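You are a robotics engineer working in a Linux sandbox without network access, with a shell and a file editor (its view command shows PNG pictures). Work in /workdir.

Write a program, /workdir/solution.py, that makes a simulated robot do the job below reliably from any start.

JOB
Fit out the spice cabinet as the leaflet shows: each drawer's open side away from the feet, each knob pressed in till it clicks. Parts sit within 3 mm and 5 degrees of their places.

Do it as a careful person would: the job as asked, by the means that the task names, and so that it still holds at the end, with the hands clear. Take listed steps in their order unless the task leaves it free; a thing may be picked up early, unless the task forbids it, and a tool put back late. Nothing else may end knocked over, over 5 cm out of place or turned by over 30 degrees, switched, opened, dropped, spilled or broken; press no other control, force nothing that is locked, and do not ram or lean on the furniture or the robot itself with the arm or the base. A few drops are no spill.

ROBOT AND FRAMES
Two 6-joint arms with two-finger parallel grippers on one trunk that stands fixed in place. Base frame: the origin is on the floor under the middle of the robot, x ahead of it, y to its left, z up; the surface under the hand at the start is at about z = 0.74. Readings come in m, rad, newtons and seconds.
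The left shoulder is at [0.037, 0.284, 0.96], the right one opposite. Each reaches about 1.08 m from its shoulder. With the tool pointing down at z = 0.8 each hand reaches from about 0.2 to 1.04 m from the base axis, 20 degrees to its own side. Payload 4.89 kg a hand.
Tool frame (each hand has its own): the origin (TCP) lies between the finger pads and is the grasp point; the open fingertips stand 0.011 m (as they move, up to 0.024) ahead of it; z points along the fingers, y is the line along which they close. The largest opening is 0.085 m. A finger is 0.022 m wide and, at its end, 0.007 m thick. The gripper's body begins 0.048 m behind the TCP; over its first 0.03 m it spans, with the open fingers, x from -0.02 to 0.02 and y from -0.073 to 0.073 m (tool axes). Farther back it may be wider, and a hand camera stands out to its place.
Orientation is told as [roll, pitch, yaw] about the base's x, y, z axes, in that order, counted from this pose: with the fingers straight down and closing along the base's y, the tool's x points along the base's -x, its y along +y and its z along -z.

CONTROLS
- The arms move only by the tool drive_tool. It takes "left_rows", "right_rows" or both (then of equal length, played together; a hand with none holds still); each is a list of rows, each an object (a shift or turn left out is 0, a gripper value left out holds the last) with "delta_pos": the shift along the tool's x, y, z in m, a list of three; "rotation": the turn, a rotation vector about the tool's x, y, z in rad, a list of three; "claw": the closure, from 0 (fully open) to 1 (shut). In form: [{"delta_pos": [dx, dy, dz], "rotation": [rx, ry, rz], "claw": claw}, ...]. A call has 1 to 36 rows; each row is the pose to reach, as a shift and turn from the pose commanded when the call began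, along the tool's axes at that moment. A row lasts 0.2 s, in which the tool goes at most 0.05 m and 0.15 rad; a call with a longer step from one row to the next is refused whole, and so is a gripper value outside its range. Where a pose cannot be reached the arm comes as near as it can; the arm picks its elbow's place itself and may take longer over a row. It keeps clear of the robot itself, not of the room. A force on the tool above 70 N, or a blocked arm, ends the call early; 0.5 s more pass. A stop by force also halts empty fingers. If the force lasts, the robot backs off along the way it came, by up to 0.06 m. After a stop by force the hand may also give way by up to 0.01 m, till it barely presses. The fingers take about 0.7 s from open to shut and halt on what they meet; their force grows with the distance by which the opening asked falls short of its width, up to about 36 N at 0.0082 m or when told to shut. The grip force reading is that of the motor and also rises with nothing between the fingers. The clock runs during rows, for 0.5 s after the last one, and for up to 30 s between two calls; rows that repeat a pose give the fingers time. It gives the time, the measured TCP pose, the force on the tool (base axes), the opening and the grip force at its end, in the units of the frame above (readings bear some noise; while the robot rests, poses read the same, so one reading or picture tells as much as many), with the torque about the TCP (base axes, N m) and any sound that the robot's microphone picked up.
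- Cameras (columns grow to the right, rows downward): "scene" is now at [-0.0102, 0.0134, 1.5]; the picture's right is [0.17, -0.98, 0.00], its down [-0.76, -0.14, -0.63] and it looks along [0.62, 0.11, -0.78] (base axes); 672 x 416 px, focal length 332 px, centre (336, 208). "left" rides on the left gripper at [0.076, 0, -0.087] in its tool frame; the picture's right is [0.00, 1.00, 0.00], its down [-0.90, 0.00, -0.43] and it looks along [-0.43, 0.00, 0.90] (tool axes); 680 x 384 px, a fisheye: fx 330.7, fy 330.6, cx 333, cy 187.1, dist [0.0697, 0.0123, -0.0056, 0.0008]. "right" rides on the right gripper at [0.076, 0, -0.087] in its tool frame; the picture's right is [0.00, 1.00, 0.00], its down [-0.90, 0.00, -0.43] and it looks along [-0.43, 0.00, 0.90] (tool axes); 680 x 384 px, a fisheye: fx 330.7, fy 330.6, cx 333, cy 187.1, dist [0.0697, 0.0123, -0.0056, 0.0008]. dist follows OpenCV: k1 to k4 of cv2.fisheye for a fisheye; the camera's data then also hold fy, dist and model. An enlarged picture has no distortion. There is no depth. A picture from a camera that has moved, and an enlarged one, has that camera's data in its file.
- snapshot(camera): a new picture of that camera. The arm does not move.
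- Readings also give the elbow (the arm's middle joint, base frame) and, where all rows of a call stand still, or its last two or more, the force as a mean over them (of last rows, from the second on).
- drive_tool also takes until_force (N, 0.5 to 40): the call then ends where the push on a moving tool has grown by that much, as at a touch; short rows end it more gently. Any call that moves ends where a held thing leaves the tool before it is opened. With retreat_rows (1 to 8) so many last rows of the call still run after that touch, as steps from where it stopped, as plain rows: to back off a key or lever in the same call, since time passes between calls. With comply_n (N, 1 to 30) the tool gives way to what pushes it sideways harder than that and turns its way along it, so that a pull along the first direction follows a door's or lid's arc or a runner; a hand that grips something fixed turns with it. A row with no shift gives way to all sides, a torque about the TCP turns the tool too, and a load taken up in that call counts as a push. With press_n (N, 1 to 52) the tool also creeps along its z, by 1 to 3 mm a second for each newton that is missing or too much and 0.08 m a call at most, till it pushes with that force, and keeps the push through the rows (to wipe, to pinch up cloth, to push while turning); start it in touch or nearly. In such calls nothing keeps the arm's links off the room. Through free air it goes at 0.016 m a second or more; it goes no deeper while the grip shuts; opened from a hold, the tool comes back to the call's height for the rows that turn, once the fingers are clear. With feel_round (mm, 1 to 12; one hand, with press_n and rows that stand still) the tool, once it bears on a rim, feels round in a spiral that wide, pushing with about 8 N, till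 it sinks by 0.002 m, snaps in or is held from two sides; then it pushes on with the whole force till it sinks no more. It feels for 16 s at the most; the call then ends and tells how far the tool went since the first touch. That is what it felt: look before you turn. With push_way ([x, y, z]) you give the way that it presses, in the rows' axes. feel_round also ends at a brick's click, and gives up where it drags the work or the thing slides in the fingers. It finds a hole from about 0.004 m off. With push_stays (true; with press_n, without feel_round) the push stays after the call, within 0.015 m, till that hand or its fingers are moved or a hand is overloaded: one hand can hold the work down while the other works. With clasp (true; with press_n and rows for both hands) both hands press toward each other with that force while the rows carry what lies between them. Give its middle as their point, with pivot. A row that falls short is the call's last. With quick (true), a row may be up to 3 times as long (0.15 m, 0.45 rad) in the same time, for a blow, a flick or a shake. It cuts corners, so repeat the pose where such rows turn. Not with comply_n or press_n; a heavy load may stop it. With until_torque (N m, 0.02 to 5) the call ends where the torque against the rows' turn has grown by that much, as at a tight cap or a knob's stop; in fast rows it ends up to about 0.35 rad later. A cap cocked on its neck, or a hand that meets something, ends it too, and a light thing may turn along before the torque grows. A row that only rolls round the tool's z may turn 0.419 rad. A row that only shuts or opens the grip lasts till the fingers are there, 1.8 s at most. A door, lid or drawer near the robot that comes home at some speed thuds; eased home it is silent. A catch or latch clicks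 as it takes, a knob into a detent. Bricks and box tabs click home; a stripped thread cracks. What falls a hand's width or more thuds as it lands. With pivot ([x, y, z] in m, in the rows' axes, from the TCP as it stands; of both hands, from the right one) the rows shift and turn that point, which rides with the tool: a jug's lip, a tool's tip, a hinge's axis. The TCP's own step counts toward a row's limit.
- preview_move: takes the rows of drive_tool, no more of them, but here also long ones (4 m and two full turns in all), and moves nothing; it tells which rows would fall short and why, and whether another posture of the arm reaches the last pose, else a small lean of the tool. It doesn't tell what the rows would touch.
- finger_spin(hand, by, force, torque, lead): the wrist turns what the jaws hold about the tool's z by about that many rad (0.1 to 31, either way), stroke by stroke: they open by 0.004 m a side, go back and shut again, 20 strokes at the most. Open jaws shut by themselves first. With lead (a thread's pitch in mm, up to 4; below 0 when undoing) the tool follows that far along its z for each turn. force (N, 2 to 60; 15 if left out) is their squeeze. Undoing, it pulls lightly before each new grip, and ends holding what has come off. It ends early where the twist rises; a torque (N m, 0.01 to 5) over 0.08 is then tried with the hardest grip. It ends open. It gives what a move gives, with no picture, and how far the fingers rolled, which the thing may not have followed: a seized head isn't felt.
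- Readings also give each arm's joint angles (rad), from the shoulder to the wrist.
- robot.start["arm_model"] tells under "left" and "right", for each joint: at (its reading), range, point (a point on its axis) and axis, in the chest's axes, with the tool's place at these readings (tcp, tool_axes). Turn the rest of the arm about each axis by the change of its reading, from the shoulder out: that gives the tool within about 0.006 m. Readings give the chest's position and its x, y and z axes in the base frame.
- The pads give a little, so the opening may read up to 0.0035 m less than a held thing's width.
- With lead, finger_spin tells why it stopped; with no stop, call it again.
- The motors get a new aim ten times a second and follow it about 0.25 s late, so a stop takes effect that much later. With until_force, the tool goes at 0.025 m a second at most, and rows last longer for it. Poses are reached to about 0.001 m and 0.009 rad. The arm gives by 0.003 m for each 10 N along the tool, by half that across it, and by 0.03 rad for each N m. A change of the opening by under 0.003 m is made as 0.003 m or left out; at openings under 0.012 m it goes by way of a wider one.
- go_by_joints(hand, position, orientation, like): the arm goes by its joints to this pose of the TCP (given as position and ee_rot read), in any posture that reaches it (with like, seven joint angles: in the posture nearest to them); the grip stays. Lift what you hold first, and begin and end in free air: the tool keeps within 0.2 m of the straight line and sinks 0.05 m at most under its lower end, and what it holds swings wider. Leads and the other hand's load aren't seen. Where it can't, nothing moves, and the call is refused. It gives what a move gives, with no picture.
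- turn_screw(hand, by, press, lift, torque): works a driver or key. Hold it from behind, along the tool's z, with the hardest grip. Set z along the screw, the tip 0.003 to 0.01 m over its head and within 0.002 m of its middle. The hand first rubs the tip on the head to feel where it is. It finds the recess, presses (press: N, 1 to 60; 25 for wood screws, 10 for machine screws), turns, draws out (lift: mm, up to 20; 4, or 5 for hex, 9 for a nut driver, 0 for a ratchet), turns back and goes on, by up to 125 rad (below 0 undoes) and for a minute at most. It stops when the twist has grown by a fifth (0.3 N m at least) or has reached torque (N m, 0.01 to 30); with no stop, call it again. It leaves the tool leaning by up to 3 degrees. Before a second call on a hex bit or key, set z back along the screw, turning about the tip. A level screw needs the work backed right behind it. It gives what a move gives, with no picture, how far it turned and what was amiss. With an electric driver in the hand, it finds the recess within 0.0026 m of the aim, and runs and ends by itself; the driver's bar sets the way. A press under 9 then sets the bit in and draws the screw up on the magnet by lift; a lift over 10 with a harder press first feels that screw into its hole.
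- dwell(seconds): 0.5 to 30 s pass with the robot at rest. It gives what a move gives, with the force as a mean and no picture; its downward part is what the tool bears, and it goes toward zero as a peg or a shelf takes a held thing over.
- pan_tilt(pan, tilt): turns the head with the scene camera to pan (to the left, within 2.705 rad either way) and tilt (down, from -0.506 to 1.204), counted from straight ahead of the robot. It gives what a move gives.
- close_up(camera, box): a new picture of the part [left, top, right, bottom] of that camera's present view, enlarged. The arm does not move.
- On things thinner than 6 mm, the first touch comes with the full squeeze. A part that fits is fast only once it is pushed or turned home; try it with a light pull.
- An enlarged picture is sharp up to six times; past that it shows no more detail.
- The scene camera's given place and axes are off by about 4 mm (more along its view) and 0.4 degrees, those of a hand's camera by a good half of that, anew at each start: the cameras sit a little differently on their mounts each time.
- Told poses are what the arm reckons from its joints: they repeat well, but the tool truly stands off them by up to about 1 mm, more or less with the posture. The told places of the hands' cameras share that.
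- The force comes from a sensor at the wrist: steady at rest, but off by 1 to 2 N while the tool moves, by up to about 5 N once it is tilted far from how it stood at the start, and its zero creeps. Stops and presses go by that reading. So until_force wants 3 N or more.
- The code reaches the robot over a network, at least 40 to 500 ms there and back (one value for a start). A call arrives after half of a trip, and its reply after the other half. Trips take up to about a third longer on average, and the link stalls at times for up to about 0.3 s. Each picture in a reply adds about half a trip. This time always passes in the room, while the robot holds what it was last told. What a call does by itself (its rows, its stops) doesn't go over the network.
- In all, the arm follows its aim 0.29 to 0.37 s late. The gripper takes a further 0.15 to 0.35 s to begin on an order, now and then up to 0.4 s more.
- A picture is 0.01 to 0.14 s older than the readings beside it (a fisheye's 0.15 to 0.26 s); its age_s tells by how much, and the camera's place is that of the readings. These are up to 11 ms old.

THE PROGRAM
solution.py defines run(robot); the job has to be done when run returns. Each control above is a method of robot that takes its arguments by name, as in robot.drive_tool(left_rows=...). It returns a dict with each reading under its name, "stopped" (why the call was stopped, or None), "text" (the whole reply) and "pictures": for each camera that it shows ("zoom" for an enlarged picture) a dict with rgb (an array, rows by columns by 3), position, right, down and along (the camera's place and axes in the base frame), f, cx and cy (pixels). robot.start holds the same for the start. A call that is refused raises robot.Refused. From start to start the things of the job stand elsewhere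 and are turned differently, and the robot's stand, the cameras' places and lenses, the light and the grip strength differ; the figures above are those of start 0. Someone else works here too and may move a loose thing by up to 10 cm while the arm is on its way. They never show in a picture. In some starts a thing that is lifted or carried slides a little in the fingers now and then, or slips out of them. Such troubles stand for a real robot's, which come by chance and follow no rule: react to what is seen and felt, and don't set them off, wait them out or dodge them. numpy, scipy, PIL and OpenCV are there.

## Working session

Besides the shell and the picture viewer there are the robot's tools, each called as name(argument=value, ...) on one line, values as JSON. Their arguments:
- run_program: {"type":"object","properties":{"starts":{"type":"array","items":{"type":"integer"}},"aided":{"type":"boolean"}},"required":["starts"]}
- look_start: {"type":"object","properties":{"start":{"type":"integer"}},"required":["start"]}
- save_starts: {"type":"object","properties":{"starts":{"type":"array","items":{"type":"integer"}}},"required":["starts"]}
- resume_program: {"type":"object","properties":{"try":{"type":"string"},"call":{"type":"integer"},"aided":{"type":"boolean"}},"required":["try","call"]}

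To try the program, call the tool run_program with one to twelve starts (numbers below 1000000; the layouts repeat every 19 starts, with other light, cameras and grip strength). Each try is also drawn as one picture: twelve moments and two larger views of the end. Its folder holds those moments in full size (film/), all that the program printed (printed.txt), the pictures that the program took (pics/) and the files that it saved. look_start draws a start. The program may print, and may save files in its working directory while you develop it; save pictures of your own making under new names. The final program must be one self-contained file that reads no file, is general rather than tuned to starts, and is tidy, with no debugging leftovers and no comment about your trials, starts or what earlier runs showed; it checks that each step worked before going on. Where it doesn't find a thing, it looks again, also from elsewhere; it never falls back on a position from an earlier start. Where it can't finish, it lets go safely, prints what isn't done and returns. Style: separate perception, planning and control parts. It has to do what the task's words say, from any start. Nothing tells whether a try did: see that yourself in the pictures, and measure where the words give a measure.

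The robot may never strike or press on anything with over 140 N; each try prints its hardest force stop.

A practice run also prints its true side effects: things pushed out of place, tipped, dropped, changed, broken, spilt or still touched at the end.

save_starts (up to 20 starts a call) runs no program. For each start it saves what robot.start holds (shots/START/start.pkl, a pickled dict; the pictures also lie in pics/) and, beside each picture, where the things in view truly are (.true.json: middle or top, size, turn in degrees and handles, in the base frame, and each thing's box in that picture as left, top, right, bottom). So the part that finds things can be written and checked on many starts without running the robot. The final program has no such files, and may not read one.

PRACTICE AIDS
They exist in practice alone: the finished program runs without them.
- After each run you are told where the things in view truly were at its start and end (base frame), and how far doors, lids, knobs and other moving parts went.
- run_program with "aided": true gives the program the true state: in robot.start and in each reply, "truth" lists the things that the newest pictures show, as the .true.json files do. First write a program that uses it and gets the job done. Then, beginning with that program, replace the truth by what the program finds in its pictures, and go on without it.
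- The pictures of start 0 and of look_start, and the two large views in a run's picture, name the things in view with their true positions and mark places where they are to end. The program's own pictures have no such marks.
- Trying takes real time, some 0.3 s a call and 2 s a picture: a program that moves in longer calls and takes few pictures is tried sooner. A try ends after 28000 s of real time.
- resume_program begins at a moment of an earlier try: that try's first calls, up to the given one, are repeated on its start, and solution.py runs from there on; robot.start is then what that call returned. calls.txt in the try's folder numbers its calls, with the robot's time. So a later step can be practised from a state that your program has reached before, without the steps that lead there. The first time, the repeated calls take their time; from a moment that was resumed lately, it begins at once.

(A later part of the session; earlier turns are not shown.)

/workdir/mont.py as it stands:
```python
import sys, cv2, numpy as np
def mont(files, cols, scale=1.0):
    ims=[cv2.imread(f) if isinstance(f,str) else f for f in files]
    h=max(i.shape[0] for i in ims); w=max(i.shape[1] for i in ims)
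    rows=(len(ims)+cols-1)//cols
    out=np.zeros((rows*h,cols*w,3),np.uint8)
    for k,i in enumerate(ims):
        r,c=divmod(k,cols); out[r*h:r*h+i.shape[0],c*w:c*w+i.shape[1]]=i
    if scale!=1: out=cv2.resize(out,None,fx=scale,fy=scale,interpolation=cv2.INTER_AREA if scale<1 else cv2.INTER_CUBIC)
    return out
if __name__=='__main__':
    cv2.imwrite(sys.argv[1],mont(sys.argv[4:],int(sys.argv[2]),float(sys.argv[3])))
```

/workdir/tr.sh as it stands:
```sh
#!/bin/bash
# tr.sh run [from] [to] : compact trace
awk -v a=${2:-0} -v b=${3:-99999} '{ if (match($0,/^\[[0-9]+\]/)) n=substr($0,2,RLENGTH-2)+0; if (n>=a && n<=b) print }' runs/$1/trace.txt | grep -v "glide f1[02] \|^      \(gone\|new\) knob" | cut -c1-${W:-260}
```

View /workdir/runs/015_start3/film.png

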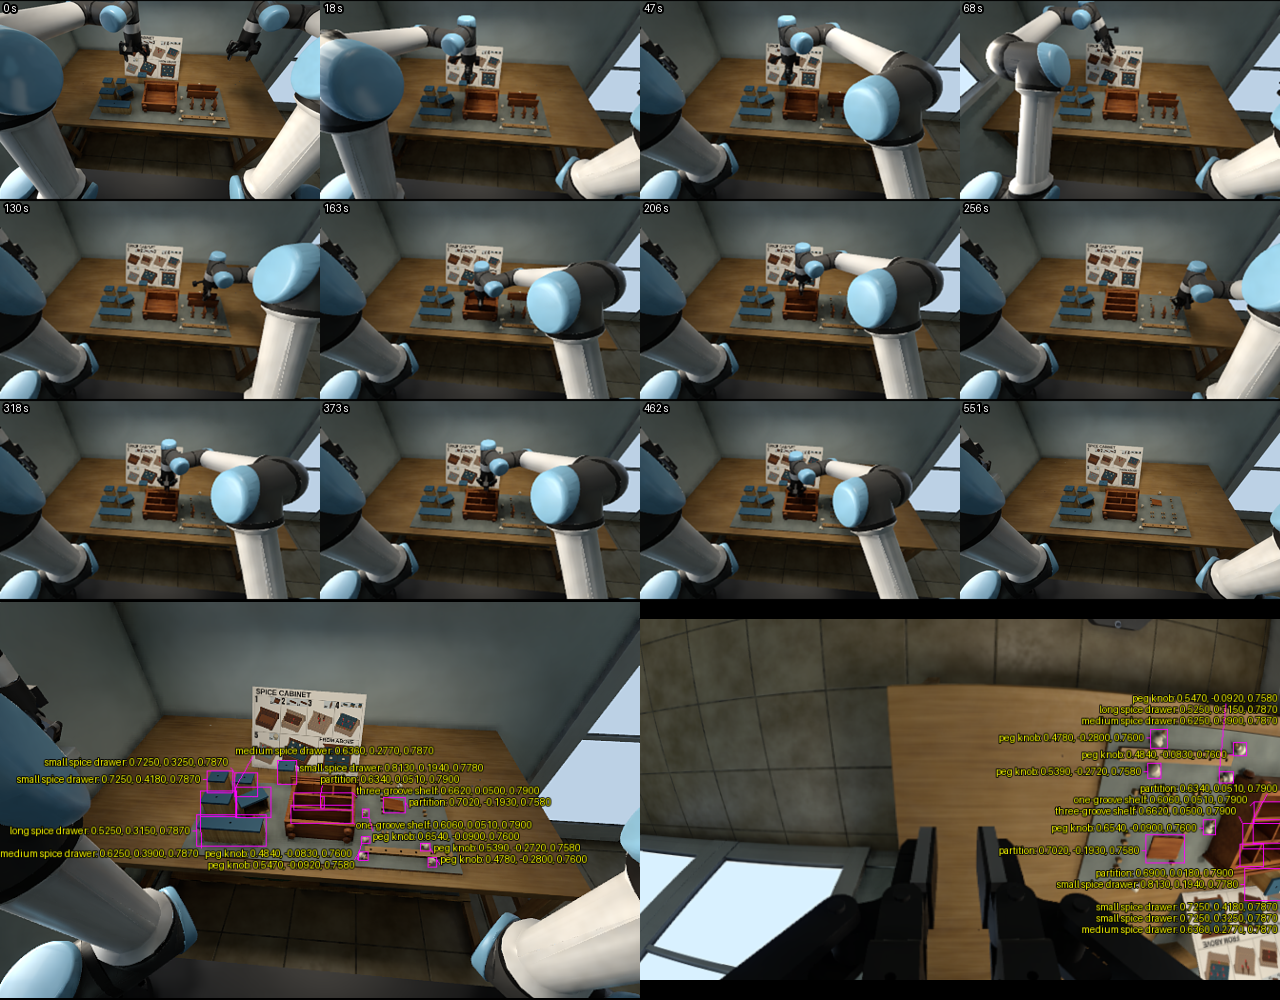

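```bash
cd /workdir && grep -v "^      \(gone\|new\) knob" runs/015_start3/trace.txt | cut -c1-420 | head -75
```

```text
[49]  update 68s 
      new long drawer [526.0,316.0,787.0] tilt0.4 b0.92 ~long spice d e[0.8,1.0,0.1] tilt0 dyaw0.2 
      new medium drawer [637.0,278.0,789.0] tilt0.8 b0.89 ~medium spice e[0.8,0.8,1.6] tilt0 dyaw0.4 
      new medium drawer [625.0,391.0,788.0] tilt0.1 b0.93 ~medium spice e[0.4,1.0,0.7] tilt0 dyaw-179.8 
      new small drawer [726.0,327.0,788.0] tilt0.8 b0.78 ~small spice  e[0.8,2.1,1.0] tilt0 dyaw-0.1 
      new small drawer [725.0,419.0,788.0] tilt0.5 b0.82 ~small spice  e[-0.1,1.4,1.3] tilt0 dyaw0.9 
      new small drawer [814.0,195.0,779.0] tilt0.5 b0.88 ~small spice  e[0.6,1.4,1.0] tilt0 dyaw179.7 
      new partition [597.0,-154.0,783.0] tilt0.4 b0.89 ~partition e[1.8,0.9,-0.8] tilt0 dyaw179.7 
      new one-groove shelf [677.0,-225.0,783.0] tilt0.4 b0.94 ~one-groove s e[1.9,0.3,-0.6] tilt0 dyaw-0.1 
      new partition [597.0,-224.0,783.0] tilt0.2 b0.93 ~partition e[2.0,1.3,-1.4] tilt0 dyaw-0.8 
      new three-groove shelf [737.0,-224.0,784.0] tilt0.6 b0.96 ~three-groove e[1.9,0.5,0.1] tilt0 dyaw-0.0 
      new partition [597.0,-294.0,782.0] tilt0.2 b0.95 ~partition e[1.7,1.1,-1.8] tilt0 dyaw179.4 
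[49] bearings [630.8,50.6,824.7] ['[-0.5,-0.4,0.0]', '[0.5,0.4,-0.0]'] ['mat', 'leaflet', 'rack', 'holder', 'holder', 'holder', 'holder', 'holder']
[49] ATTEMPT one-groove shelf [602.8,50.6,789.7] cpu73
[53]  update 5s 
[53]  refine True one-groove shelf [676.0,-224.0,784.0] tilt0.5 b0.93 ~one-groove s e[1.2,1.2,-0.3] tilt0 dyaw-0.2
[53]  take right c0.0 w10 pick1(cam+0.0) place0 rel0.0
[60]    taken gap10.0 refit [-0.3,0.4,-0.0][0.1,-0.1,0.2] off [0.5,0.0,-0.2][0.0,-0.1,0.0]
[63]    align right [-0.0,0.3,0.0][0.0,0.0,0.2] sup1.00 n 109
[63]    align scene [-0.3,-0.1,0.1][0.0,0.0,0.1] sup0.99 n 216
[63]    in_hand [-1.4,0.2,-1.0][-0.6,-0.4,0.3] one-groove shelf [604.0,50.0,872.0] tilt0.9 b0.80 ~one-groove s e[0.9,0.1,0.7] tilt0 dyaw0.1 ['0.80', '0.96']
[73]    feel True 8 ..-1>0.2,0.1,0.4 ..-1>0.5,-0.1,0.5 ..-1>0.2,-0.1,0.4 ..-1>0.1,-0.2,0.3 ..-1>-0.0,-0.2,0.2 ..-1>0.3,-0.1,0.3
[74]    glide f10 left [-0.5,0.3,3.8] F [-2.8 -1.9  8.3]
[78]    glide f12 left [0.7,-0.1,12.0] F [-0.4 -0.1  2. ]
[79]    pressed -0.0
[81]    inspect one-groove shelf [602.0,51.0,790.0] tilt0.0 b1.00 ~one-groove s e[-0.1,0.9,-0.3] tilt0 dyaw-0.1 [-0.8,0.4,-0.0][-0.0,-0.0,-0.2]
[81] ATTEMPT three-groove shelf [658.8,50.7,789.7] cpu79
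[85]  update 3s 
[85]  refine True three-groove shelf [736.0,-224.0,783.0] tilt0.4 b0.97 ~three-groove e[1.0,0.7,-1.0] tilt0 dyaw-0.1
[85]  take right c0.0 w10 pick0(cam+0.0) place0 rel0.0
[90]    taken gap10.0 refit [-1.8,0.1,0.5][0.2,1.8,-0.0] off [0.0,0.0,0.1][0.0,-0.1,0.0]
[93]    align right [-0.1,-0.2,0.8][0.0,0.0,0.1] sup1.00 n 109
[93]    align scene [-0.5,0.0,-0.1][-0.0,-0.0,0.0] sup0.96 n 143
[93]    in_hand [0.2,0.4,0.5][-0.9,-0.4,0.2] three-groove shelf [660.0,52.0,872.0] tilt0.7 b0.90 ~three-groove e[0.6,0.6,-0.1] tilt0 dyaw0.2 ['0.90', '0.99']
[103]    feel True 8 ..-1>0.0,-0.0,0.1 ..-1>0.2,-0.1,1.4 ..-1>0.6,-0.2,0.3 ..-1>0.3,0.1,0.6 ..-1>0.2,0.1,0.3 ..-1>0.1,0.0,0.4
[104]    glide f10 left [-0.7,0.4,3.3] F [-1.5 -0.9  6.9]
[108]    glide f12 left [1.0,-0.6,12.0] F [-0.4 -0.2  1.6]
[109]    pressed -0.0
[112]    inspect three-groove shelf [658.0,51.0,790.0] tilt0.0 b1.00 ~three-groove e[-0.4,0.7,-0.3] tilt0 dyaw0.2 [-1.2,-0.0,0.0][-0.0,-0.0,0.1]
[112] ATTEMPT partition [630.8,50.6,789.7] cpu83
[117]  update 2s 
[117]  refine True partition [595.0,-295.0,784.0] tilt1.4 b0.97 ~partition e[-0.2,0.3,0.1] tilt0 dyaw179.3
[117]  take right c0.0 w6 pick1(cam-0.0) place0 rel0.0
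[123]    taken gap6.0 refit [-0.2,0.0,0.2][0.1,0.4,0.5] off [-0.3,0.0,-0.3][0.0,-0.0,0.0]
[126]    align right [0.8,-0.1,0.2][-0.0,0.0,0.1] sup0.99 n 209
[126]    align scene [-0.3,-0.0,-0.0][0.0,-0.0,0.0] sup0.99 n 249
[126]    in_hand [0.3,-0.3,-0.4][-0.2,-0.0,-0.1] partition [631.0,51.0,871.0] tilt0.2 b0.99 ~partition e[0.0,0.6,0.3] tilt1 dyaw-179.4 ['0.99', '0.96']
[135]    feel True 8 ..-1>-0.2,0.1,-0.1 ..-1>-0.2,0.0,-0.0 ..-1>-0.3,-0.3,-0.1 ..-1>-0.2,0.1,-0.1 ..-1>-0.3,0.2,-0.3 ..-1>-0.4,0.2,-0.1
[136]    glide f10 left [-0.3,0.4,4.3] F [-2.4 -1.3  9. ]
[140]    glide f12 left [-0.4,0.1,12.0] F [-0.3 -0.2  1.9]
[141]    pressed -0.0
[143]    inspect partition [631.0,50.0,790.0] tilt0.0 b1.00 ~partition e[0.9,-0.7,-0.3] tilt0 dyaw-0.1 [0.1,-0.4,-0.0][0.0,0.0,-0.2]
[143] ATTEMPT partition [686.8,18.7,789.7] cpu86
[147]  update 5s 
      gone partition [595.0,-224.0,784.0] tilt0.7 b0.87 ~partition e[0.4,0.9,-0.3] tilt0 dyaw1.3 
      new partition [595.0,-224.0,784.0] tilt0.7 b0.87 ~partition e[0.4,0.9,-0.3] tilt0 dyaw-178.8 
[147]  refine True partition [595.0,-224.0,784.0] tilt0.8 b0.87 ~partition e[0.4,0.9,-0.3] tilt0 dyaw-178.7
[147]  take right c0.0 w6 pick1(cam-0.0) place0 rel0.0
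[153]    taken gap6.0 refit [-0.8,-0.3,-0.1][0.2,-0.1,-1.3] off [0.4,0.0,-0.4][-0.0,-0.0,-0.0]
[156]    align right [-0.2,-0.3,-0.3][-0.0,0.0,0.2] sup1.00 n 86
[156]    align scene [-0.2,-0.1,0.0][-0.0,-0.0,-0.0] sup0.95 n 166
[156]    in_hand [0.1,0.1,-0.0][-0.2,1.2,-0.9] partition [686.0,19.0,872.0] tilt1.3 b0.97 ~partition e[-1.1,0.7,-1.1] tilt1 dyaw-178.6 ['0.97', '0.90']
[212]    feel False 55 ..-1>0.2,-0.2,0.4 ..-1>0.2,-0.3,0.4 ..-1>-0.1,-0.3,2.7 ..-1>-0.5,-0.5,4.8 +1..>-2.4,-0.8,6.8 .+1.>-1.7,-1.9,6.5 -1..>1.2,-0.8,5.7 -1..>1.7,-0.1,4.4 .-1.>1.4,0.8,4.2 .-1.>1.0,0.6,4.2 +1..>-0.1,1.3,4.4 +1..>-1.5,0.7,4.6 +1..>-2.0,0.3,4.6 .+1.>-1.4,-1.9,6.2 .+1.>-0.6,-1.9,4.3 .+1.>-0.5,-1.9,4.4 -1..>0.6,-1.7,4.0 -1..>1.2,-0.5,3.8 -1..>1.6,-0.1,4.2 -1..>1.8,-0.1,4.3 .-1.>1.4,-0.6,3.8 .-1.>3.1,1.9,4
[216]    align right [0.4,0.0,0.2][-0.0,-0.0,0.2] sup1.00 n 89
[216]    align scene [-0.4,0.2,-0.0][0.0,-0.0,-0.0] sup0.96 n 163
[216]    in_hand [-0.1,-0.3,-0.5][-0.1,-1.0,0.8] partition [687.0,19.0,873.0] tilt1.3 b0.99 ~partition e[-0.6,0.8,-0.3] tilt1 dyaw-179.9 ['0.99', '0.94']
[226]    feel True 8 ..-1>0.0,-0.3,0.2 ..-1>-0.1,-0.3,0.7 ..-1>-0.1,-0.0,0.4 ..-1>0.1,0.0,0.4 ..-1>0.1,0.0,0.2 ..-1>0.1,-0.2,0.1
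[227]    glide f10 left [-0.5,-0.1,3.6] F [-0.6 -0.3  1.2]
[231]    glide f12 left [-0.2,0.4,12.1] F [-0.6  0.   2.3]
[232]    pressed 0.1
[234]    inspect partition [687.0,19.0,790.0] tilt0.0 b1.00 ~partition e[1.3,0.5,-0.3] tilt0 dyaw-0.1 [0.4,-0.2,-0.0][0.0,0.0,-0.2]
[234] ATTEMPT partition [686.7,82.7,789.7] cpu93
[238]  update 2s 
[238]  refine True partition [595.0,-155.0,782.0] tilt0.6 b0.94 ~partition e[0.4,0.4,-1.7] tilt0 dyaw-179.6
[238]  take right c0.0 w6 pick1(cam-0.0) place0 rel0.0
```

```bash
cd /workdir && grep "glide f10" runs/015_start*/trace.txt | cut -c1-200; python lg.py 015_start3 in_hand:246 in_hand:260
```

```text
runs/015_start0/trace.txt:[88]    glide f10 left [-0.3,0.1,2.4] F [-1.  -0.7  3.7]
runs/015_start0/trace.txt:[120]    glide f10 left [-0.1,0.5,2.7] F [-2.4  1.3  3.7]
runs/015_start0/trace.txt:[153]    glide f10 left [-0.5,0.8,5.6] F [-4.8 -0.6  0.9]
runs/015_start0/trace.txt:[189]    glide f10 left [-1.3,0.6,5.1] F [-4.4 -1.2  1.8]
runs/015_start0/trace.txt:[219]    glide f10 left [-0.7,0.0,4.0] F [-4.1 -0.9  1.1]
runs/015_start0/trace.txt:[251]    glide f10 left [-0.1,-0.2,0.5] F [-0.6 -0.5 -0.6]
runs/015_start0/trace.txt:[284]    glide f10 left [0.3,-0.3,0.0] F [-0.2 -0.6  0. ]
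runs/015_start0/trace.txt:[316]    glide f10 left [-0.1,-0.1,0.0] F [-0.6 -0.9 -0.1]
runs/015_start0/trace.txt:[367]    glide f10 left [-0.2,0.2,0.4] F [-0.6 -0.4 -0.3]
runs/015_start0/trace.txt:[400]    glide f10 left [-0.1,0.0,-0.0] F [-0.4 -0.5 -0.1]
runs/015_start2/trace.txt:[76]    glide f10 left [-0.4,-0.3,2.5] F [-1.2 -2.7  5.1]
runs/015_start2/trace.txt:[109]    glide f10 left [0.4,0.0,3.5] F [-0.5 -1.2  7.3]
runs/015_start2/trace.txt:[140]    glide f10 left [-1.0,0.3,5.2] F [-3.2 -1.3  1.1]
runs/015_start2/trace.txt:[171]    glide f10 left [0.2,0.3,4.2] F [ 0.9 -0.5  0.5]
runs/015_start2/trace.txt:[204]    glide f10 left [0.4,-0.2,0.7] F [ 0.3  1.1 -0.2]
runs/015_start2/trace.txt:[235]    glide f10 left [0.7,-0.3,-0.0] F [0.5 0.3 0.3]
runs/015_start2/trace.txt:[279]    glide f10 left [0.3,0.1,0.7] F [0.5 2.4 2. ]
runs/015_start2/trace.txt:[314]    glide f10 left [-0.1,0.3,0.1] F [ 0.1 -1.3 -2.9]
runs/015_start2/trace.txt:[363]    glide f10 left [0.8,-0.3,-0.1] F [0.3 0.6 0.7]
runs/015_start2/trace.txt:[398]    glide f10 left [0.1,-0.1,-0.3] F [0.4 0.5 1.1]
runs/015_start2/trace.txt:[433]    glide f10 left [-0.5,-0.7,0.0] F [0.1 0.3 0.8]
runs/015_start2/trace.txt:[463]    glide f10 left [-0.1,0.0,-0.5] F [-0.2 -2.  -0.3]
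runs/015_start2/trace.txt:[496]    glide f10 left [0.1,-0.2,-0.2] F [-0.5 -1.3 -0.5]
runs/015_start2/trace.txt:[556]    glide f10 left [0.1,-0.1,-0.2] F [0.8 0.7 0.7]
runs/015_start2/trace.txt:[657]    glide f10 left [0.2,0.2,0.1] F [ 0.8 -2.   0.2]
runs/015_start2/trace.txt:[717]    glide f10 left [0.1,0.1,-0.3] F [ 1.6 -1.8  0.7]
runs/015_start2/trace.txt:[798]    glide f10 left [0.1,0.0,0.7] F [ 0.9 -1.7  1.5]
runs/015_start3/trace.txt:[74]    glide f10 left [-0.5,0.3,3.8] F [-2.8 -1.9  8.3]
runs/015_start3/trace.txt:[104]    glide f10 left [-0.7,0.4,3.3] F [-1.5 -0.9  6.9]
runs/015_start3/trace.txt:[136]    glide f10 left [-0.3,0.4,4.3] F [-2.4 -1.3  9. ]
runs/015_start3/trace.txt:[227]    glide f10 left [-0.5,-0.1,3.6] F [-0.6 -0.3  1.2]
runs/015_start3/trace.txt:[256]    glide f10 left [-0.4,0.1,7.4] F [-1.1 -0.2  1.9]
runs/015_start3/trace.txt:[279]    glide f10 left [0.5,0.4,6.9] F [-4.5 -1.1  1.1]
runs/015_start3/trace.txt:[296]    glide f10 left [-0.5,0.3,6.5] F [-1.1 -0.1  1. ]
```

View /workdir/tmp/v.png

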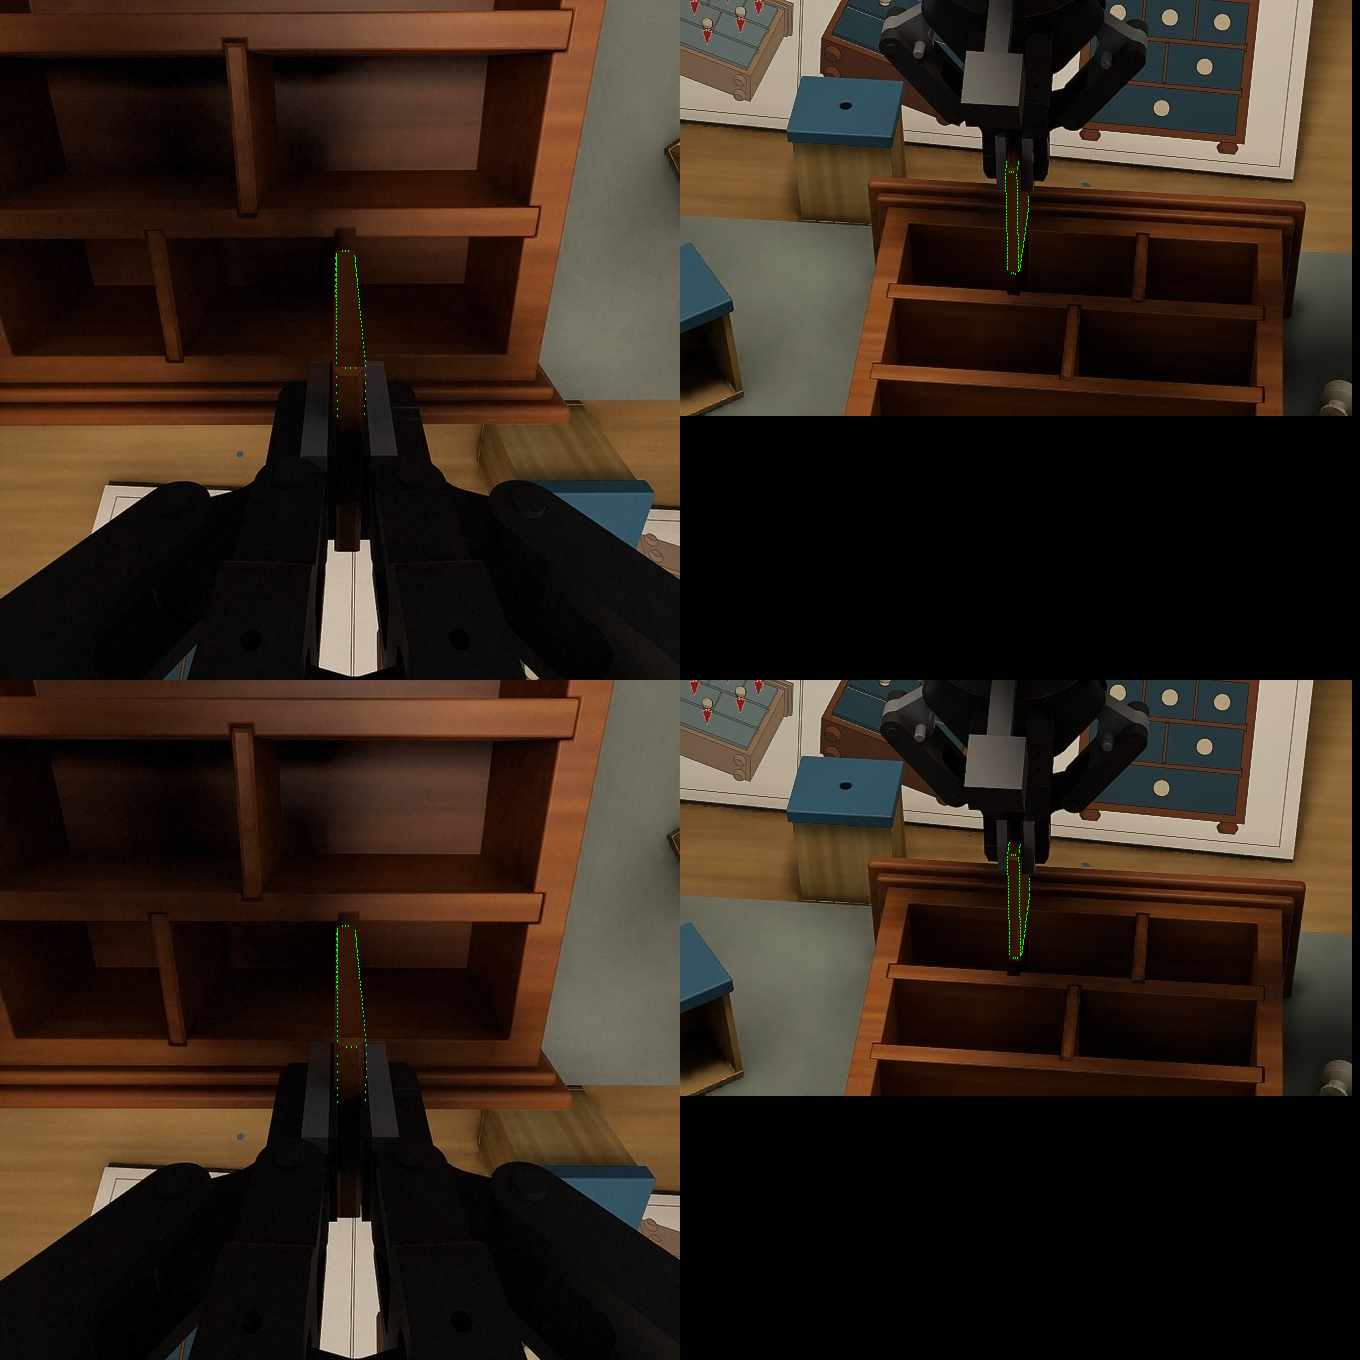

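```bash
cd /workdir && ./tr.sh 015_start0 320 430 | grep -v align; echo; ./tr.sh 015_start2 236 280 | grep -v align; ./tr.sh 015_start2 430 | grep -v "align\|inspect\|glide\|pressed\|snap" | cut -c1-200
```

```text
[321]    pressed -1.1
[325]    inspect small drawer [636.0,113.0,796.0] tilt0.1 b1.00 ~small spice  e[0.4,-0.9,0.6] tilt0 dyaw-0.3 [1.3,-1.2,0.0][-0.0,0.1,0.1]
[325] ATTEMPT small drawer [635.8,50.3,834.1] cpu154
[329]  update 10s
[329]  refine True small drawer [773.0,213.0,764.0] tilt87.6 b0.96 ~small spice  e[0.4,-0.6,0.2] tilt87 dyaw-2.2 [0.82, None]
[329]  take left c0.3 w60 pick2(cam-0.0) place0 rel0.0
[336]    taken gap60.8 refit [-0.2,-0.0,-0.0][-0.1,-0.2,-0.0] off [0.3,0.0,0.1][0.0,0.1,0.0]
[338]    in_hand [0.3,-0.3,0.1][-0.5,0.3,-0.3] small drawer [648.0,389.0,800.0] tilt90.2 b0.98 ~small spice  e[0.2,-0.5,-0.2] tilt90 dyaw123.6 ['0.98']
[340]    glide f4 left [0.0,0.4,2.2] F [0.  0.  0.7]
[342]    put down small drawer [648.0,389.0,775.0] tilt90.2 b1.00
[342] ATTEMPT small drawer [635.8,50.3,834.1] cpu165
[346]  update 11s
[346]  refine True small drawer [648.0,389.0,773.0] tilt87.6 b1.00 ~small spice  e[-0.2,-1.0,0.4] tilt87 dyaw1.8 [0.74, None]
[346]  take left c4.1 w60 pick58(cam+0.8) place30 rel23.0
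[352]    taken gap60.8 refit [0.2,-0.3,-0.8][-0.0,-0.3,0.0] off [-0.0,0.0,0.5][0.0,-0.3,0.0]
[356]    in_hand [1.0,0.1,0.1][0.1,0.1,0.4] small drawer [636.0,50.0,876.0] tilt0.4 b0.95 ~small spice  e[-0.3,-0.1,0.7] tilt1 dyaw-0.5 ['0.95', '0.84']
[366]    feel True 8 ..-1>-0.1,-0.1,-0.0 ..-1>0.2,0.0,0.0 ..-1>0.1,-0.2,0.1 ..-1>0.2,-0.2,0.1 ..-1>0.2,-0.2,-0.0 ..-1>0.1,-0.2,-0.1
[372]    pressed -0.8
[374]    inspect small drawer [636.0,49.0,796.0] tilt0.0 b1.00 ~small spice  e[-0.7,-0.7,0.6] tilt0 dyaw-0.3 [0.5,-1.0,0.0][0.0,0.0,0.1]
[374] ATTEMPT medium drawer [580.3,1.7,834.1] cpu178
[378]  update 1s
[378]  refine True medium drawer [577.0,298.0,787.0] tilt0.1 b0.96 ~medium spice e[-0.1,-0.6,0.4] tilt0 dyaw0.3 [0.51, -0.11]
[378]  take left c1.2 w51 pick0(cam+0.0) place0 rel23.0
[385]    taken gap50.7 refit [0.4,-0.1,0.5][0.3,-0.1,-0.1] off [-0.5,0.0,-0.0][0.0,-0.2,0.0]
[389]    in_hand [-0.5,1.3,0.1][-0.0,0.1,0.1] medium drawer [581.0,1.0,876.0] tilt0.2 b0.95 ~medium spice e[-0.5,-0.3,0.5] tilt1 dyaw0.2 ['0.95', '0.99']
[399]    feel True 8 ..-1>0.0,0.2,-0.1 ..-1>-0.1,0.3,-0.1 ..-1>-0.4,0.3,0.6 ..-1>-0.4,0.3,0.2 ..-1>-0.2,0.3,-0.1 ..-1>-0.2,0.4,0.1
[405]    pressed -0.9
[408]    inspect medium drawer [580.0,1.0,796.0] tilt0.0 b1.00 ~medium spice e[0.3,-0.5,-0.4] tilt0 dyaw0.7 [0.0,-0.3,0.0][0.0,0.0,0.1]
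[408] ATTEMPT medium drawer [579.3,97.7,834.1] cpu180
[413]  update 1s
[413]  refine True medium drawer [428.0,220.0,788.0] tilt0.3 b0.95 ~medium spice e[-0.1,-0.8,0.8] tilt0 dyaw0.6 [0.35, -0.12]
[413]  take left c1.4 w51 pick15(cam-0.3) place15 rel23.0
[416] MISHAP in take the medium drawer is no longer where it was
[416]  RECOVER
[417]  LOOK_ROUND [428.0,220.0,788.0]
[421]  update 9s 
      gone medium drawer [428.0,220.0,787.0] tilt0.3 b0.87 ~medium spice e[0.5,-0.9,0.0] tilt0 dyaw0.8 
      new medium drawer [428.0,220.0,787.0] tilt0.3 b0.87 ~medium spice e[0.5,-0.9,0.0] tilt0 dyaw0.8
[421] ATTEMPT medium drawer [579.3,97.7,834.1] cpu191
[425]  update 1s
[425]  refine True medium drawer [428.0,220.0,787.0] tilt0.4 b0.98 ~medium spice e[-0.1,-0.6,0.2] tilt0 dyaw0.7 [0.36, -0.11]
[425]  take left c1.4 w51 pick15(cam-0.3) place15 rel23.0
[428] MISHAP in take the medium drawer is no longer where it was
[428]  RECOVER
[429]  LOOK_ROUND [428.0,220.0,787.0]

[240]    pressed -0.4
[242]    inspect long drawer [474.0,1.0,795.0] tilt0.0 b1.00 ~long spice d e[-0.1,1.3,-0.0] tilt0 dyaw-0.1 [-0.8,0.8,-0.0][-0.0,-0.0,-0.0]
[242] ATTEMPT small drawer [586.6,-63.6,833.5] cpu78
[246]  update 1s
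[246]  refine True small drawer [626.0,277.0,786.0] tilt0.4 b0.98 ~small spice  e[0.8,2.1,-0.9] tilt0 dyaw0.3 [0.74, 0.02]
[246]  take left c1.0 w60 pick0(cam+0.0) place0 rel8.0
[248] MISHAP in take the small drawer is no longer where it was
[248]  RECOVER
[249]  LOOK_ROUND [626.0,277.0,786.0]
[253]  update 17s 
      gone small drawer [629.0,266.0,785.0] tilt7.2 b0.00
[253] ATTEMPT small drawer [586.6,-63.6,833.5] cpu97
[257]  update 1s
[257]  refine True small drawer [624.0,368.0,787.0] tilt0.1 b0.99 ~small spice  e[-0.5,0.2,0.2] tilt0 dyaw-0.2 [0.78, -0.01]
[257]  take left c1.0 w60 pick0(cam-0.0) place0 rel8.0
[263]    taken gap60.8 refit [0.3,1.5,-0.7][-0.3,0.1,0.1] off [-0.2,0.0,0.0][0.0,-0.1,0.0]
[267]    in_hand [0.4,2.1,0.2][0.1,0.6,0.0] small drawer [588.0,-63.0,876.0] tilt0.6 b0.97 ~small spice  e[-0.0,0.4,0.1] tilt0 dyaw0.3 ['0.97', '0.97']
[278]    feel True 8 ..-1>0.1,0.6,-0.5 ..-1>0.1,0.9,0.1 ..-1>-0.4,1.0,1.3 ..-1>-0.8,0.3,-0.3 ..-1>-1.9,-0.0,0.0 -1.-1>-0.1,0.1,-0.3
[432]    feel True 8 ..-1>0.2,-0.5,0.3 ..-1>0.1,-0.4,0.2 ..-1>-0.1,-0.5,0.1 ..-1>0.4,0.2,0.6 ..-1>0.5,-0.0,0.3 ..-1>0.2,0.2,0.4
[440] ATTEMPT knob [585.4,-62.8,833.5] cpu162
[445]  update 0s
[445]  refine True knob [607.0,-409.0,760.0] tilt93.5 b0.98
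[445]  take right c2.4 w21 pick36(cam+0.5) place60 rel1.5
[450]    taken gap20.9 refit [0.2,0.3,-0.2][0.0,0.0,0.1] off [0.4,0.0,0.1][0.0,0.0,-0.0]
[455]    in_hand [0.5,0.8,0.5][0.7,-1.0,-1.3] knob [585.0,-63.0,860.0] tilt1.8 b0.98 ['0.98', '0.90']
[462]    feel True 6 ..-1>-0.2,-0.7,-0.6 ..-1>-0.4,-0.4,0.0 ..-1>-0.6,-0.6,-0.1 ..-1>-0.5,-0.7,0.6
[473] ATTEMPT knob [586.2,65.0,833.5] cpu165
[478]  update 3s 
[478]  refine True knob [365.0,-317.0,761.0] tilt93.9 b0.91 ~peg knob e[0.1,0.4,0.8] tilt93 dyaw9.5
[478]  take right c2.9 w21 pick49(cam+0.8) place45 rel3.0
[483]    taken gap20.9 refit [0.3,0.4,-1.3][-0.7,-0.8,0.2] off [-0.1,0.0,0.4][0.0,0.1,0.0]
[488]    in_hand [0.8,0.5,-0.3][-0.4,-1.1,0.4] knob [586.0,64.0,860.0] tilt1.0 b0.91 ~peg knob e[-0.8,1.0,0.0] tilt1 dyaw97.6 ['0.91', '0.95']
[495]    feel True 6 ..-1>0.2,0.3,0.7 ..-1>0.2,0.3,1.8 ..-1>0.4,0.4,0.7 ..-1>0.3,-0.1,1.0
[505] ATTEMPT knob [587.0,1.0,833.5] cpu169
[510]  update 0s
[510]  refine True knob [374.0,-162.0,760.0] tilt93.4 b0.96 ~peg knob e[0.2,0.1,-0.0] tilt93 dyaw170.2
[510]  take right c2.2 w21 pick3(cam-0.1) place3 rel0.0
[516]    taken gap20.9 refit [0.6,-1.0,-0.8][0.4,0.1,-0.1] off [0.6,0.0,-0.2][0.0,-0.2,0.0]
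[520]    in_hand [0.6,1.0,-0.2][-0.0,-0.3,0.8] knob [441.0,199.0,784.0] tilt93.4 b0.96 ~peg knob e[-1.0,-0.5,-1.6] tilt93 dyaw151.6 ['0.96']
[524]    put down knob [440.0,200.0,758.0] tilt92.9 b1.00
[524] ATTEMPT knob [587.0,1.0,833.5] cpu171
[530]  update 3s 
[530]  refine True knob [441.0,201.0,758.0] tilt93.3 b0.86 ~peg knob e[-0.5,0.8,-1.8] tilt93 dyaw159.6
[530]  take left c3.3 w21 pick48(cam+0.7) place45 rel3.0
[536]    taken gap20.9 refit [-0.3,0.4,0.6][0.0,-1.1,0.3] off [0.0,0.0,0.4][0.0,-0.1,0.0]
[540]    in_hand [-0.1,2.4,-0.2][-1.5,-4.0,1.3] knob [588.0,3.0,861.0] tilt4.5 b0.85 ~peg knob e[1.1,0.8,0.2] tilt3 dyaw84.3 ['0.85', '0.00']
[543]    in_hand [-0.3,-0.0,0.1][-0.1,0.7,0.1] knob [587.0,1.0,861.0] tilt0.5 b0.81 ~peg knob e[1.3,1.0,-0.2] tilt3 dyaw83.8 ['0.81', '0.00']
[555]    feel True 7 ..-1>-0.5,0.2,-0.2 ..-1>-0.2,0.5,1.0 ..-1>-0.3,0.7,4.4 ..-1>0.1,0.6,3.0 +1..>-0.1,0.4,0.7
[563] ATTEMPT knob [530.6,-47.8,833.5] cpu176
[567]  update 1s
[567]  refine True knob [393.0,23.0,759.0] tilt93.6 b0.92 ~peg knob e[-0.3,1.1,-1.4] tilt93 dyaw169.9
[567]  take left c0.1 w21 pick11(cam+0.2) place12 rel0.0
[572]    taken gap20.9 refit [-0.1,0.2,0.3][-0.3,1.0,-0.2] off [0.3,0.0,-0.3][0.0,0.3,0.0]
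[575]    in_hand [1.0,1.7,1.2][-0.8,0.6,2.9] knob [442.0,202.0,784.0] tilt92.2 b0.86 ~peg knob e[1.5,0.5,-1.4] tilt93 dyaw153.8 ['0.86']
[579]    put down knob [441.0,200.0,758.0] tilt93.1 b1.00
[579] ATTEMPT knob [530.6,-47.8,833.5] cpu178
[583]  update 2s 
[583]  refine True knob [441.0,200.0,759.0] tilt93.5 b0.80 ~peg knob e[1.3,-0.2,-1.4] tilt93 dyaw158.8
[583]  take left c4.0 w21 pick49(cam-0.7) place45 rel3.0
[585] MISHAP in take the knob is no longer where it was
[585]  RECOVER
[586]  LOOK_ROUND [441.0,200.0,759.0]
[590]  update 0s
[590] ATTEMPT knob [530.6,-47.8,833.5] cpu182
[594]  update 0s
[594]  refine True knob [440.0,201.0,758.0] tilt93.3 b0.97 ~peg knob e[0.4,1.0,-2.1] tilt93 dyaw158.9
[594]  take left c4.5 w21 pick48(cam-0.7) place45 rel3.0
[596] MISHAP in take the knob is no longer where it was
[596]  RECOVER
[597]  LOOK_ROUND [440.0,201.0,758.0]
[601]  update 0s
[601] ATTEMPT knob [530.6,-47.8,833.5] cpu184
[605]  update 0s
[605]  refine True knob [441.0,201.0,758.0] tilt93.9 b0.97 ~peg knob e[0.6,0.7,-1.6] tilt93 dyaw158.7
[605]  take left c4.1 w21 pick49(cam-0.8) place45 rel3.0
[607] MISHAP in take the knob is no longer where it was
[607]  RECOVER
[608]  LOOK_ROUND [441.0,201.0,758.0]
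[612]  update 0s
[612] ATTEMPT knob [530.6,-47.8,833.5] cpu186
[617]  update 1s
[617]  refine True knob [388.0,-258.0,761.0] tilt94.1 b0.98 ~peg knob e[0.1,0.8,0.7] tilt93 dyaw10.5
[617]  take right c5.0 w30 pick16(cam+0.3) place15 rel0.0
[624]    taken gap30.1 refit [-0.1,0.1,-0.3][0.7,-0.1,0.1] off [-0.0,0.0,-0.3][0.0,0.2,-0.0]
[627]    in_hand [-0.0,1.5,0.4][0.7,-0.0,-0.3] knob [542.0,201.0,785.0] tilt92.6 b0.98 ~peg knob e[1.4,0.6,-0.2] tilt91 dyaw7.4 ['0.98']
[631]    put down knob [541.0,200.0,760.0] tilt93.0 b1.00
[631] ATTEMPT knob [530.6,-47.8,833.5] cpu188
[637]  update 0s
[637]  refine True knob [539.0,197.0,758.0] tilt94.1 b0.94 ~peg knob e[-0.4,0.3,-1.5] tilt93 dyaw4.3
[637]  take left c4.2 w21 pick34(cam-0.6) place60 rel3.0
[642]    taken gap20.9 refit [2.1,0.1,-0.2][0.1,0.4,-0.6] off [-0.0,0.0,-0.5][-0.0,-0.1,0.0]
[646]    in_hand [0.2,1.1,-2.9][0.4,-0.8,0.7] knob [533.0,-45.0,862.0] tilt1.0 b0.74 ~peg knob e[0.8,-0.1,-1.4] tilt1 dyaw141.9 ['0.74', '0.95']
[649]    in_hand [-0.1,-0.0,0.3][-0.1,0.2,-0.1] knob [531.0,-47.0,861.0] tilt0.0 b0.75 ~peg knob e[-0.1,0.6,-1.4] tilt2 dyaw141.3 ['0.75', '0.83']
[656]    feel True 6 ..-1>0.2,-0.1,0.5 ..-1>0.3,-0.1,0.1 ..-1>0.5,-0.0,0.1 ..-1>0.3,-0.4,-0.5
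[665] ATTEMPT knob [530.3,47.7,833.5] cpu191
[671]  update 0s
[671]  refine True knob [373.0,-121.0,760.0] tilt93.6 b0.88 ~peg knob e[1.2,0.2,0.3] tilt93 dyaw169.9
[671]  take right c1.4 w21 pick4(cam-0.1) place3 rel0.0
[673] MISHAP in take the knob is no longer where it was
[673]  RECOVER
[674]  LOOK_ROUND [373.0,-121.0,760.0]
[678]  update 1s
[678] ATTEMPT knob [530.3,47.7,833.5] cpu194
[684]  update 0s
[684]  refine True knob [373.0,-121.0,760.0] tilt93.6 b0.90 ~peg knob e[0.9,0.3,-0.0] tilt93 dyaw170.0
[684]  take right c1.4 w21 pick4(cam-0.1) place3 rel0.0
[686] MISHAP in take the knob is no longer where it was
[686]  RECOVER
[687]  LOOK_ROUND [373.0,-121.0,760.0]
[691]  update 0s
[691] ATTEMPT knob [530.3,47.7,833.5] cpu196
[696]  update 0s
[696]  refine True knob [441.0,201.0,758.0] tilt93.7 b0.94 ~peg knob e[0.6,0.6,-2.3] tilt93 dyaw158.7
[696]  take left c4.8 w21 pick49(cam+0.8) place45 rel3.0
[702]    taken gap20.9 refit [-1.3,-2.0,0.9][1.2,0.0,0.3] off [-0.3,0.0,0.5][0.0,-0.1,0.0]
[706]    in_hand [0.9,1.6,-1.5][0.2,-1.6,-0.2] knob [531.0,48.0,861.0] tilt2.0 b0.80 ~peg knob e[-0.5,-1.0,-0.4] tilt1 dyaw81.1 ['0.80', '0.86']
[709]    in_hand [-0.8,0.2,1.2][0.2,-0.1,-0.2] knob [532.0,48.0,862.0] tilt0.2 b0.88 ~peg knob e[0.5,-0.5,-0.3] tilt3 dyaw81.1 ['0.88', '0.71']
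[716]    feel True 6 ..-1>-0.0,-0.6,0.0 ..-1>0.5,-0.7,0.3 ..-1>-0.0,-0.7,0.2 ..-1>0.0,-0.6,0.0
[724] ATTEMPT knob [473.8,1.3,833.5] cpu199
[731]  update 0s
[731]  refine True knob [373.0,-121.0,760.0] tilt93.6 b0.98 ~peg knob e[-0.0,0.2,-0.1] tilt93 dyaw170.0
[731]  take right c1.7 w21 pick4(cam-0.1) place3 rel0.0
[733] MISHAP in take the knob is no longer where it was
[733]  RECOVER
[734]  LOOK_ROUND [373.0,-121.0,760.0]
[738]  update 0s
[738] ATTEMPT knob [473.8,1.3,833.5] cpu201
[744]  update 0s
[744]  refine True knob [373.0,-121.0,760.0] tilt93.6 b0.96 ~peg knob e[0.2,0.1,-0.0] tilt93 dyaw170.0
[744]  take right c1.8 w21 pick4(cam-0.1) place3 rel0.0
[746] MISHAP in take the knob is no longer where it was
[746]  RECOVER
[747]  LOOK_ROUND [373.0,-121.0,760.0]
[751]  update 0s
[751] ATTEMPT knob [473.8,1.3,833.5] cpu203
[757]  update 3s 
[757]  refine True knob [373.0,-121.0,760.0] tilt93.4 b0.83 ~peg knob e[0.1,0.1,0.2] tilt93 dyaw169.9
[757]  take right c1.7 w21 pick3(cam-0.1) place3 rel0.0
[763]    taken gap20.9 refit [-0.9,0.1,-1.0][-0.1,-0.2,0.4] off [0.1,0.0,0.4][0.0,-0.1,-0.0]
[766]    in_hand [-0.5,1.3,-0.0][-0.0,-0.3,0.7] knob [440.0,199.0,785.0] tilt93.3 b0.91 ~peg knob e[-0.6,-0.7,-1.6] tilt93 dyaw161.9 ['0.91']
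[770]    put down knob [441.0,200.0,758.0] tilt92.8 b1.00
[770] ATTEMPT knob [473.8,1.3,833.5] cpu207
[776]  update 2s 
[776]  refine True knob [441.0,203.0,759.0] tilt93.3 b0.85 ~peg knob e[-0.4,1.0,-1.5] tilt93 dyaw159.5
[776]  take left c3.0 w21 pick48(cam+0.7) place45 rel3.0
[783]    taken gap20.9 refit [0.0,0.4,0.4][0.0,-1.0,0.4] off [0.2,0.0,-0.2][0.0,-0.0,0.0]
[787]    in_hand [1.7,1.2,-1.8][-1.1,-1.7,1.1] knob [476.0,2.0,860.0] tilt2.4 b0.81 ~peg knob e[0.5,0.1,-0.8] tilt1 dyaw93.9 ['0.81', '0.58']
[790]    in_hand [-0.1,-0.2,0.3][0.8,0.4,-0.8] knob [474.0,2.0,861.0] tilt1.4 b0.91 ~peg knob e[0.8,0.5,-1.3] tilt3 dyaw94.0 ['0.91', '0.87']
[797]    feel True 6 ..-1>-0.2,-0.1,0.2 ..-1>-0.1,-0.6,1.0 ..-1>0.2,-0.1,0.9 ..-1>-0.4,0.0,0.6
[806] END cpu211
```

```bash
cd /workdir && ls runs/015_start0/pics | tail -5; grep -n "close_up" runs/015_start0/calls.txt | sed -n 1,3p; sed -n 410,418p runs/015_start0/calls.txt | cut -c1-150; ls runs/015_start0/pics | wc -l;  ls runs/015_start2/pics | wc -l
```

```text
645_zoom.png
648_zoom.json
648_zoom.png
650_zoom.json
650_zoom.png
7:7 10.0 s close_up
10:10 12.5 s close_up
12:12 17.4 s close_up
410 820.6 s drive_tool
411 820.8 s close_up
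412 824.0 s drive_tool
413 824.2 s close_up
414 829.6 s drive_tool
415 830.6 s drive_tool
416 830.7 s close_up
417 833.1 s drive_tool
418 837.3 s drive_tool
358
416
```

```bash
cd /workdir && cat > pic.py <<'E'
import sys,glob,cv2,json,numpy as np
from mont import mont
def path(run,n):
    calls=[l.split() for l in open(f'runs/{run}/calls.txt') if l[0].isdigit()]
    return calls,sorted(glob.glob(f'runs/{run}/pics/*_zoom.png'))
def pic(run,n):
    calls,files=path(run,n)
    k=[int(c[0]) for c in calls if c[3]=='close_up']
    return files[len(files)-len(k)+k.index(n)]
if __name__=='__main__':
    tiles=[]
    for s in sys.argv[1:]:
        run,n=s.split(':'); f=pic(run,int(n)); print(f); im=cv2.imread(f); h,w=im.shape[:2]
        tiles.append(cv2.copyMakeBorder(im,0,max(0,680-h),0,max(0,680-w),0)[:680,:680])
    k=min(len(tiles),2 if len(tiles)<=4 else 3 if len(tiles)<=6 else 4)
    cv2.imwrite('tmp/v.png',mont(tiles,k,min(1,1200/680/k)))
E
python pic.py 015_start0:416 015_start2:248 015_start2:585 015_start2:673 015_start2:607 015_start2:733
```

```text
runs/015_start0/pics/461_zoom.png
runs/015_start2/pics/284_zoom.png
runs/015_start2/pics/638_zoom.png
runs/015_start2/pics/728_zoom.png
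runs/015_start2/pics/660_zoom.png
runs/015_start2/pics/790_zoom.png
```

View /workdir/tmp/v.png

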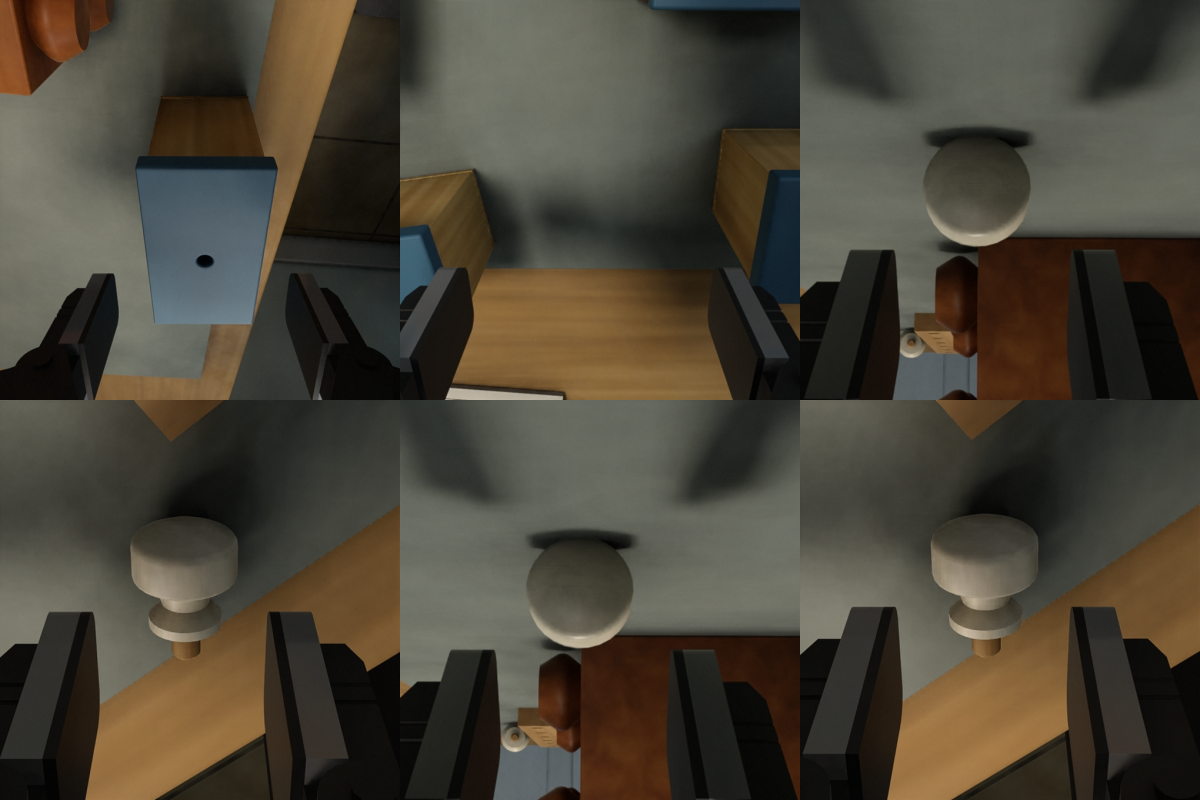

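```bash
cd /workdir && export OMP_NUM_THREADS=1; ./tr.sh 015_start2 280 430 | grep -v "align\|inspect\|glide\|pressed\|snap\|feel\|taken" | cut -c1-200; python lg.py 015_start2 update:253
```

```text
[286] MISHAP in look the right arm fell short
[289] ATTEMPT small drawer [586.7,64.4,833.5] cpu99
[295]  update 9s
[295]  refine True small drawer [730.0,-49.0,785.0] tilt53.3 b0.92 ~small spice  e[0.5,0.5,-0.3] tilt53 dyaw-0.1 [0.42, -0.03]
[295]  take right c2.4 w51 pick8(cam+0.1) place45 rel23.0
[304]    in_hand [1.0,0.3,-0.7][-0.4,0.2,-0.7] small drawer [587.0,63.0,874.0] tilt0.3 b0.99 ~small spice  e[0.7,0.3,-0.5] tilt0 dyaw0.4 ['0.99', '0.94']
[322] ATTEMPT small drawer [586.7,0.4,833.5] cpu109
[322]  SEARCH
[339]  update 20s 
      new small drawer [651.0,192.0,785.0] tilt0.7 b0.81 ~small spice  e[0.0,0.3,-1.8] tilt0 dyaw-179.8 
[339] ATTEMPT small drawer [586.7,0.4,833.5] cpu129
[344]  update 1s
[344]  refine True small drawer [651.0,193.0,786.0] tilt0.5 b0.94 ~small spice  e[-0.4,1.4,-1.0] tilt0 dyaw-0.7 [0.79, -0.01]
[344]  take left c1.1 w51 pick1(cam-0.0) place0 rel17.0
[353]    in_hand [-0.1,1.0,-0.2][1.6,0.2,-0.3] small drawer [587.0,-1.0,875.0] tilt1.3 b0.99 ~small spice  e[0.5,0.2,-1.8] tilt1 dyaw0.4 ['0.99', '0.99']
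[371] ATTEMPT medium drawer [530.7,-47.5,833.5] cpu132
[376]  update 1s
[376]  refine True medium drawer [526.0,341.0,786.0] tilt0.2 b0.96 ~medium spice e[0.7,1.4,-1.0] tilt0 dyaw0.0 [0.73, -0.09]
[376]  take left c1.2 w51 pick0(cam+0.0) place0 rel23.0
[384]    in_hand [0.0,1.8,7.2][0.6,0.5,0.2] medium drawer [532.0,-48.0,869.0] tilt1.0 b0.96 ~medium spice e[0.2,0.2,-0.5] tilt1 dyaw0.1 ['0.96', '0.97']
[387]    in_hand [0.1,-0.1,0.1][-0.2,-0.0,-0.1] medium drawer [531.0,-47.0,875.0] tilt0.4 b0.92 ~medium spice e[1.1,0.7,-0.3] tilt1 dyaw0.2 ['0.92', '0.98']
[406] ATTEMPT medium drawer [530.7,48.5,833.5] cpu134
[411]  update 9s 
      gone medium drawer [532.0,171.0,786.0] tilt0.6 b0.88 ~medium spice e[0.2,0.8,-1.1] tilt0 dyaw179.7 
      new medium drawer [532.0,170.0,786.0] tilt0.7 b0.91 ~medium spice e[-0.1,0.4,-1.0] tilt0 dyaw-0.2
[411]  refine False medium drawer [532.0,170.0,786.0] tilt0.7 b0.91 ~medium spice e[-0.1,0.4,-1.0] tilt0 dyaw-0.2 [0.15, -0.08]
[415]  update 18s 
      gone medium drawer [532.0,171.0,786.0] tilt0.6 b0.85 ~medium spice e[0.1,0.6,-0.6] tilt0 dyaw-0.5 
      new medium drawer [532.0,171.0,786.0] tilt0.6 b0.86 ~medium spice e[0.1,0.6,-0.6] tilt0 dyaw-0.5
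[415]  refine True medium drawer [532.0,171.0,786.0] tilt0.7 b0.85 ~medium spice e[0.1,0.5,-0.6] tilt0 dyaw-0.4 [0.31, -0.09]
[415]  take left c1.2 w51 pick1(cam-0.0) place0 rel23.0
[423]    in_hand [0.1,-0.2,-0.8][0.9,0.1,-0.3] medium drawer [532.0,49.0,877.0] tilt1.3 b0.93 ~medium spice e[-0.1,-0.3,-0.5] tilt1 dyaw0.4 ['0.93', '0.91']
```

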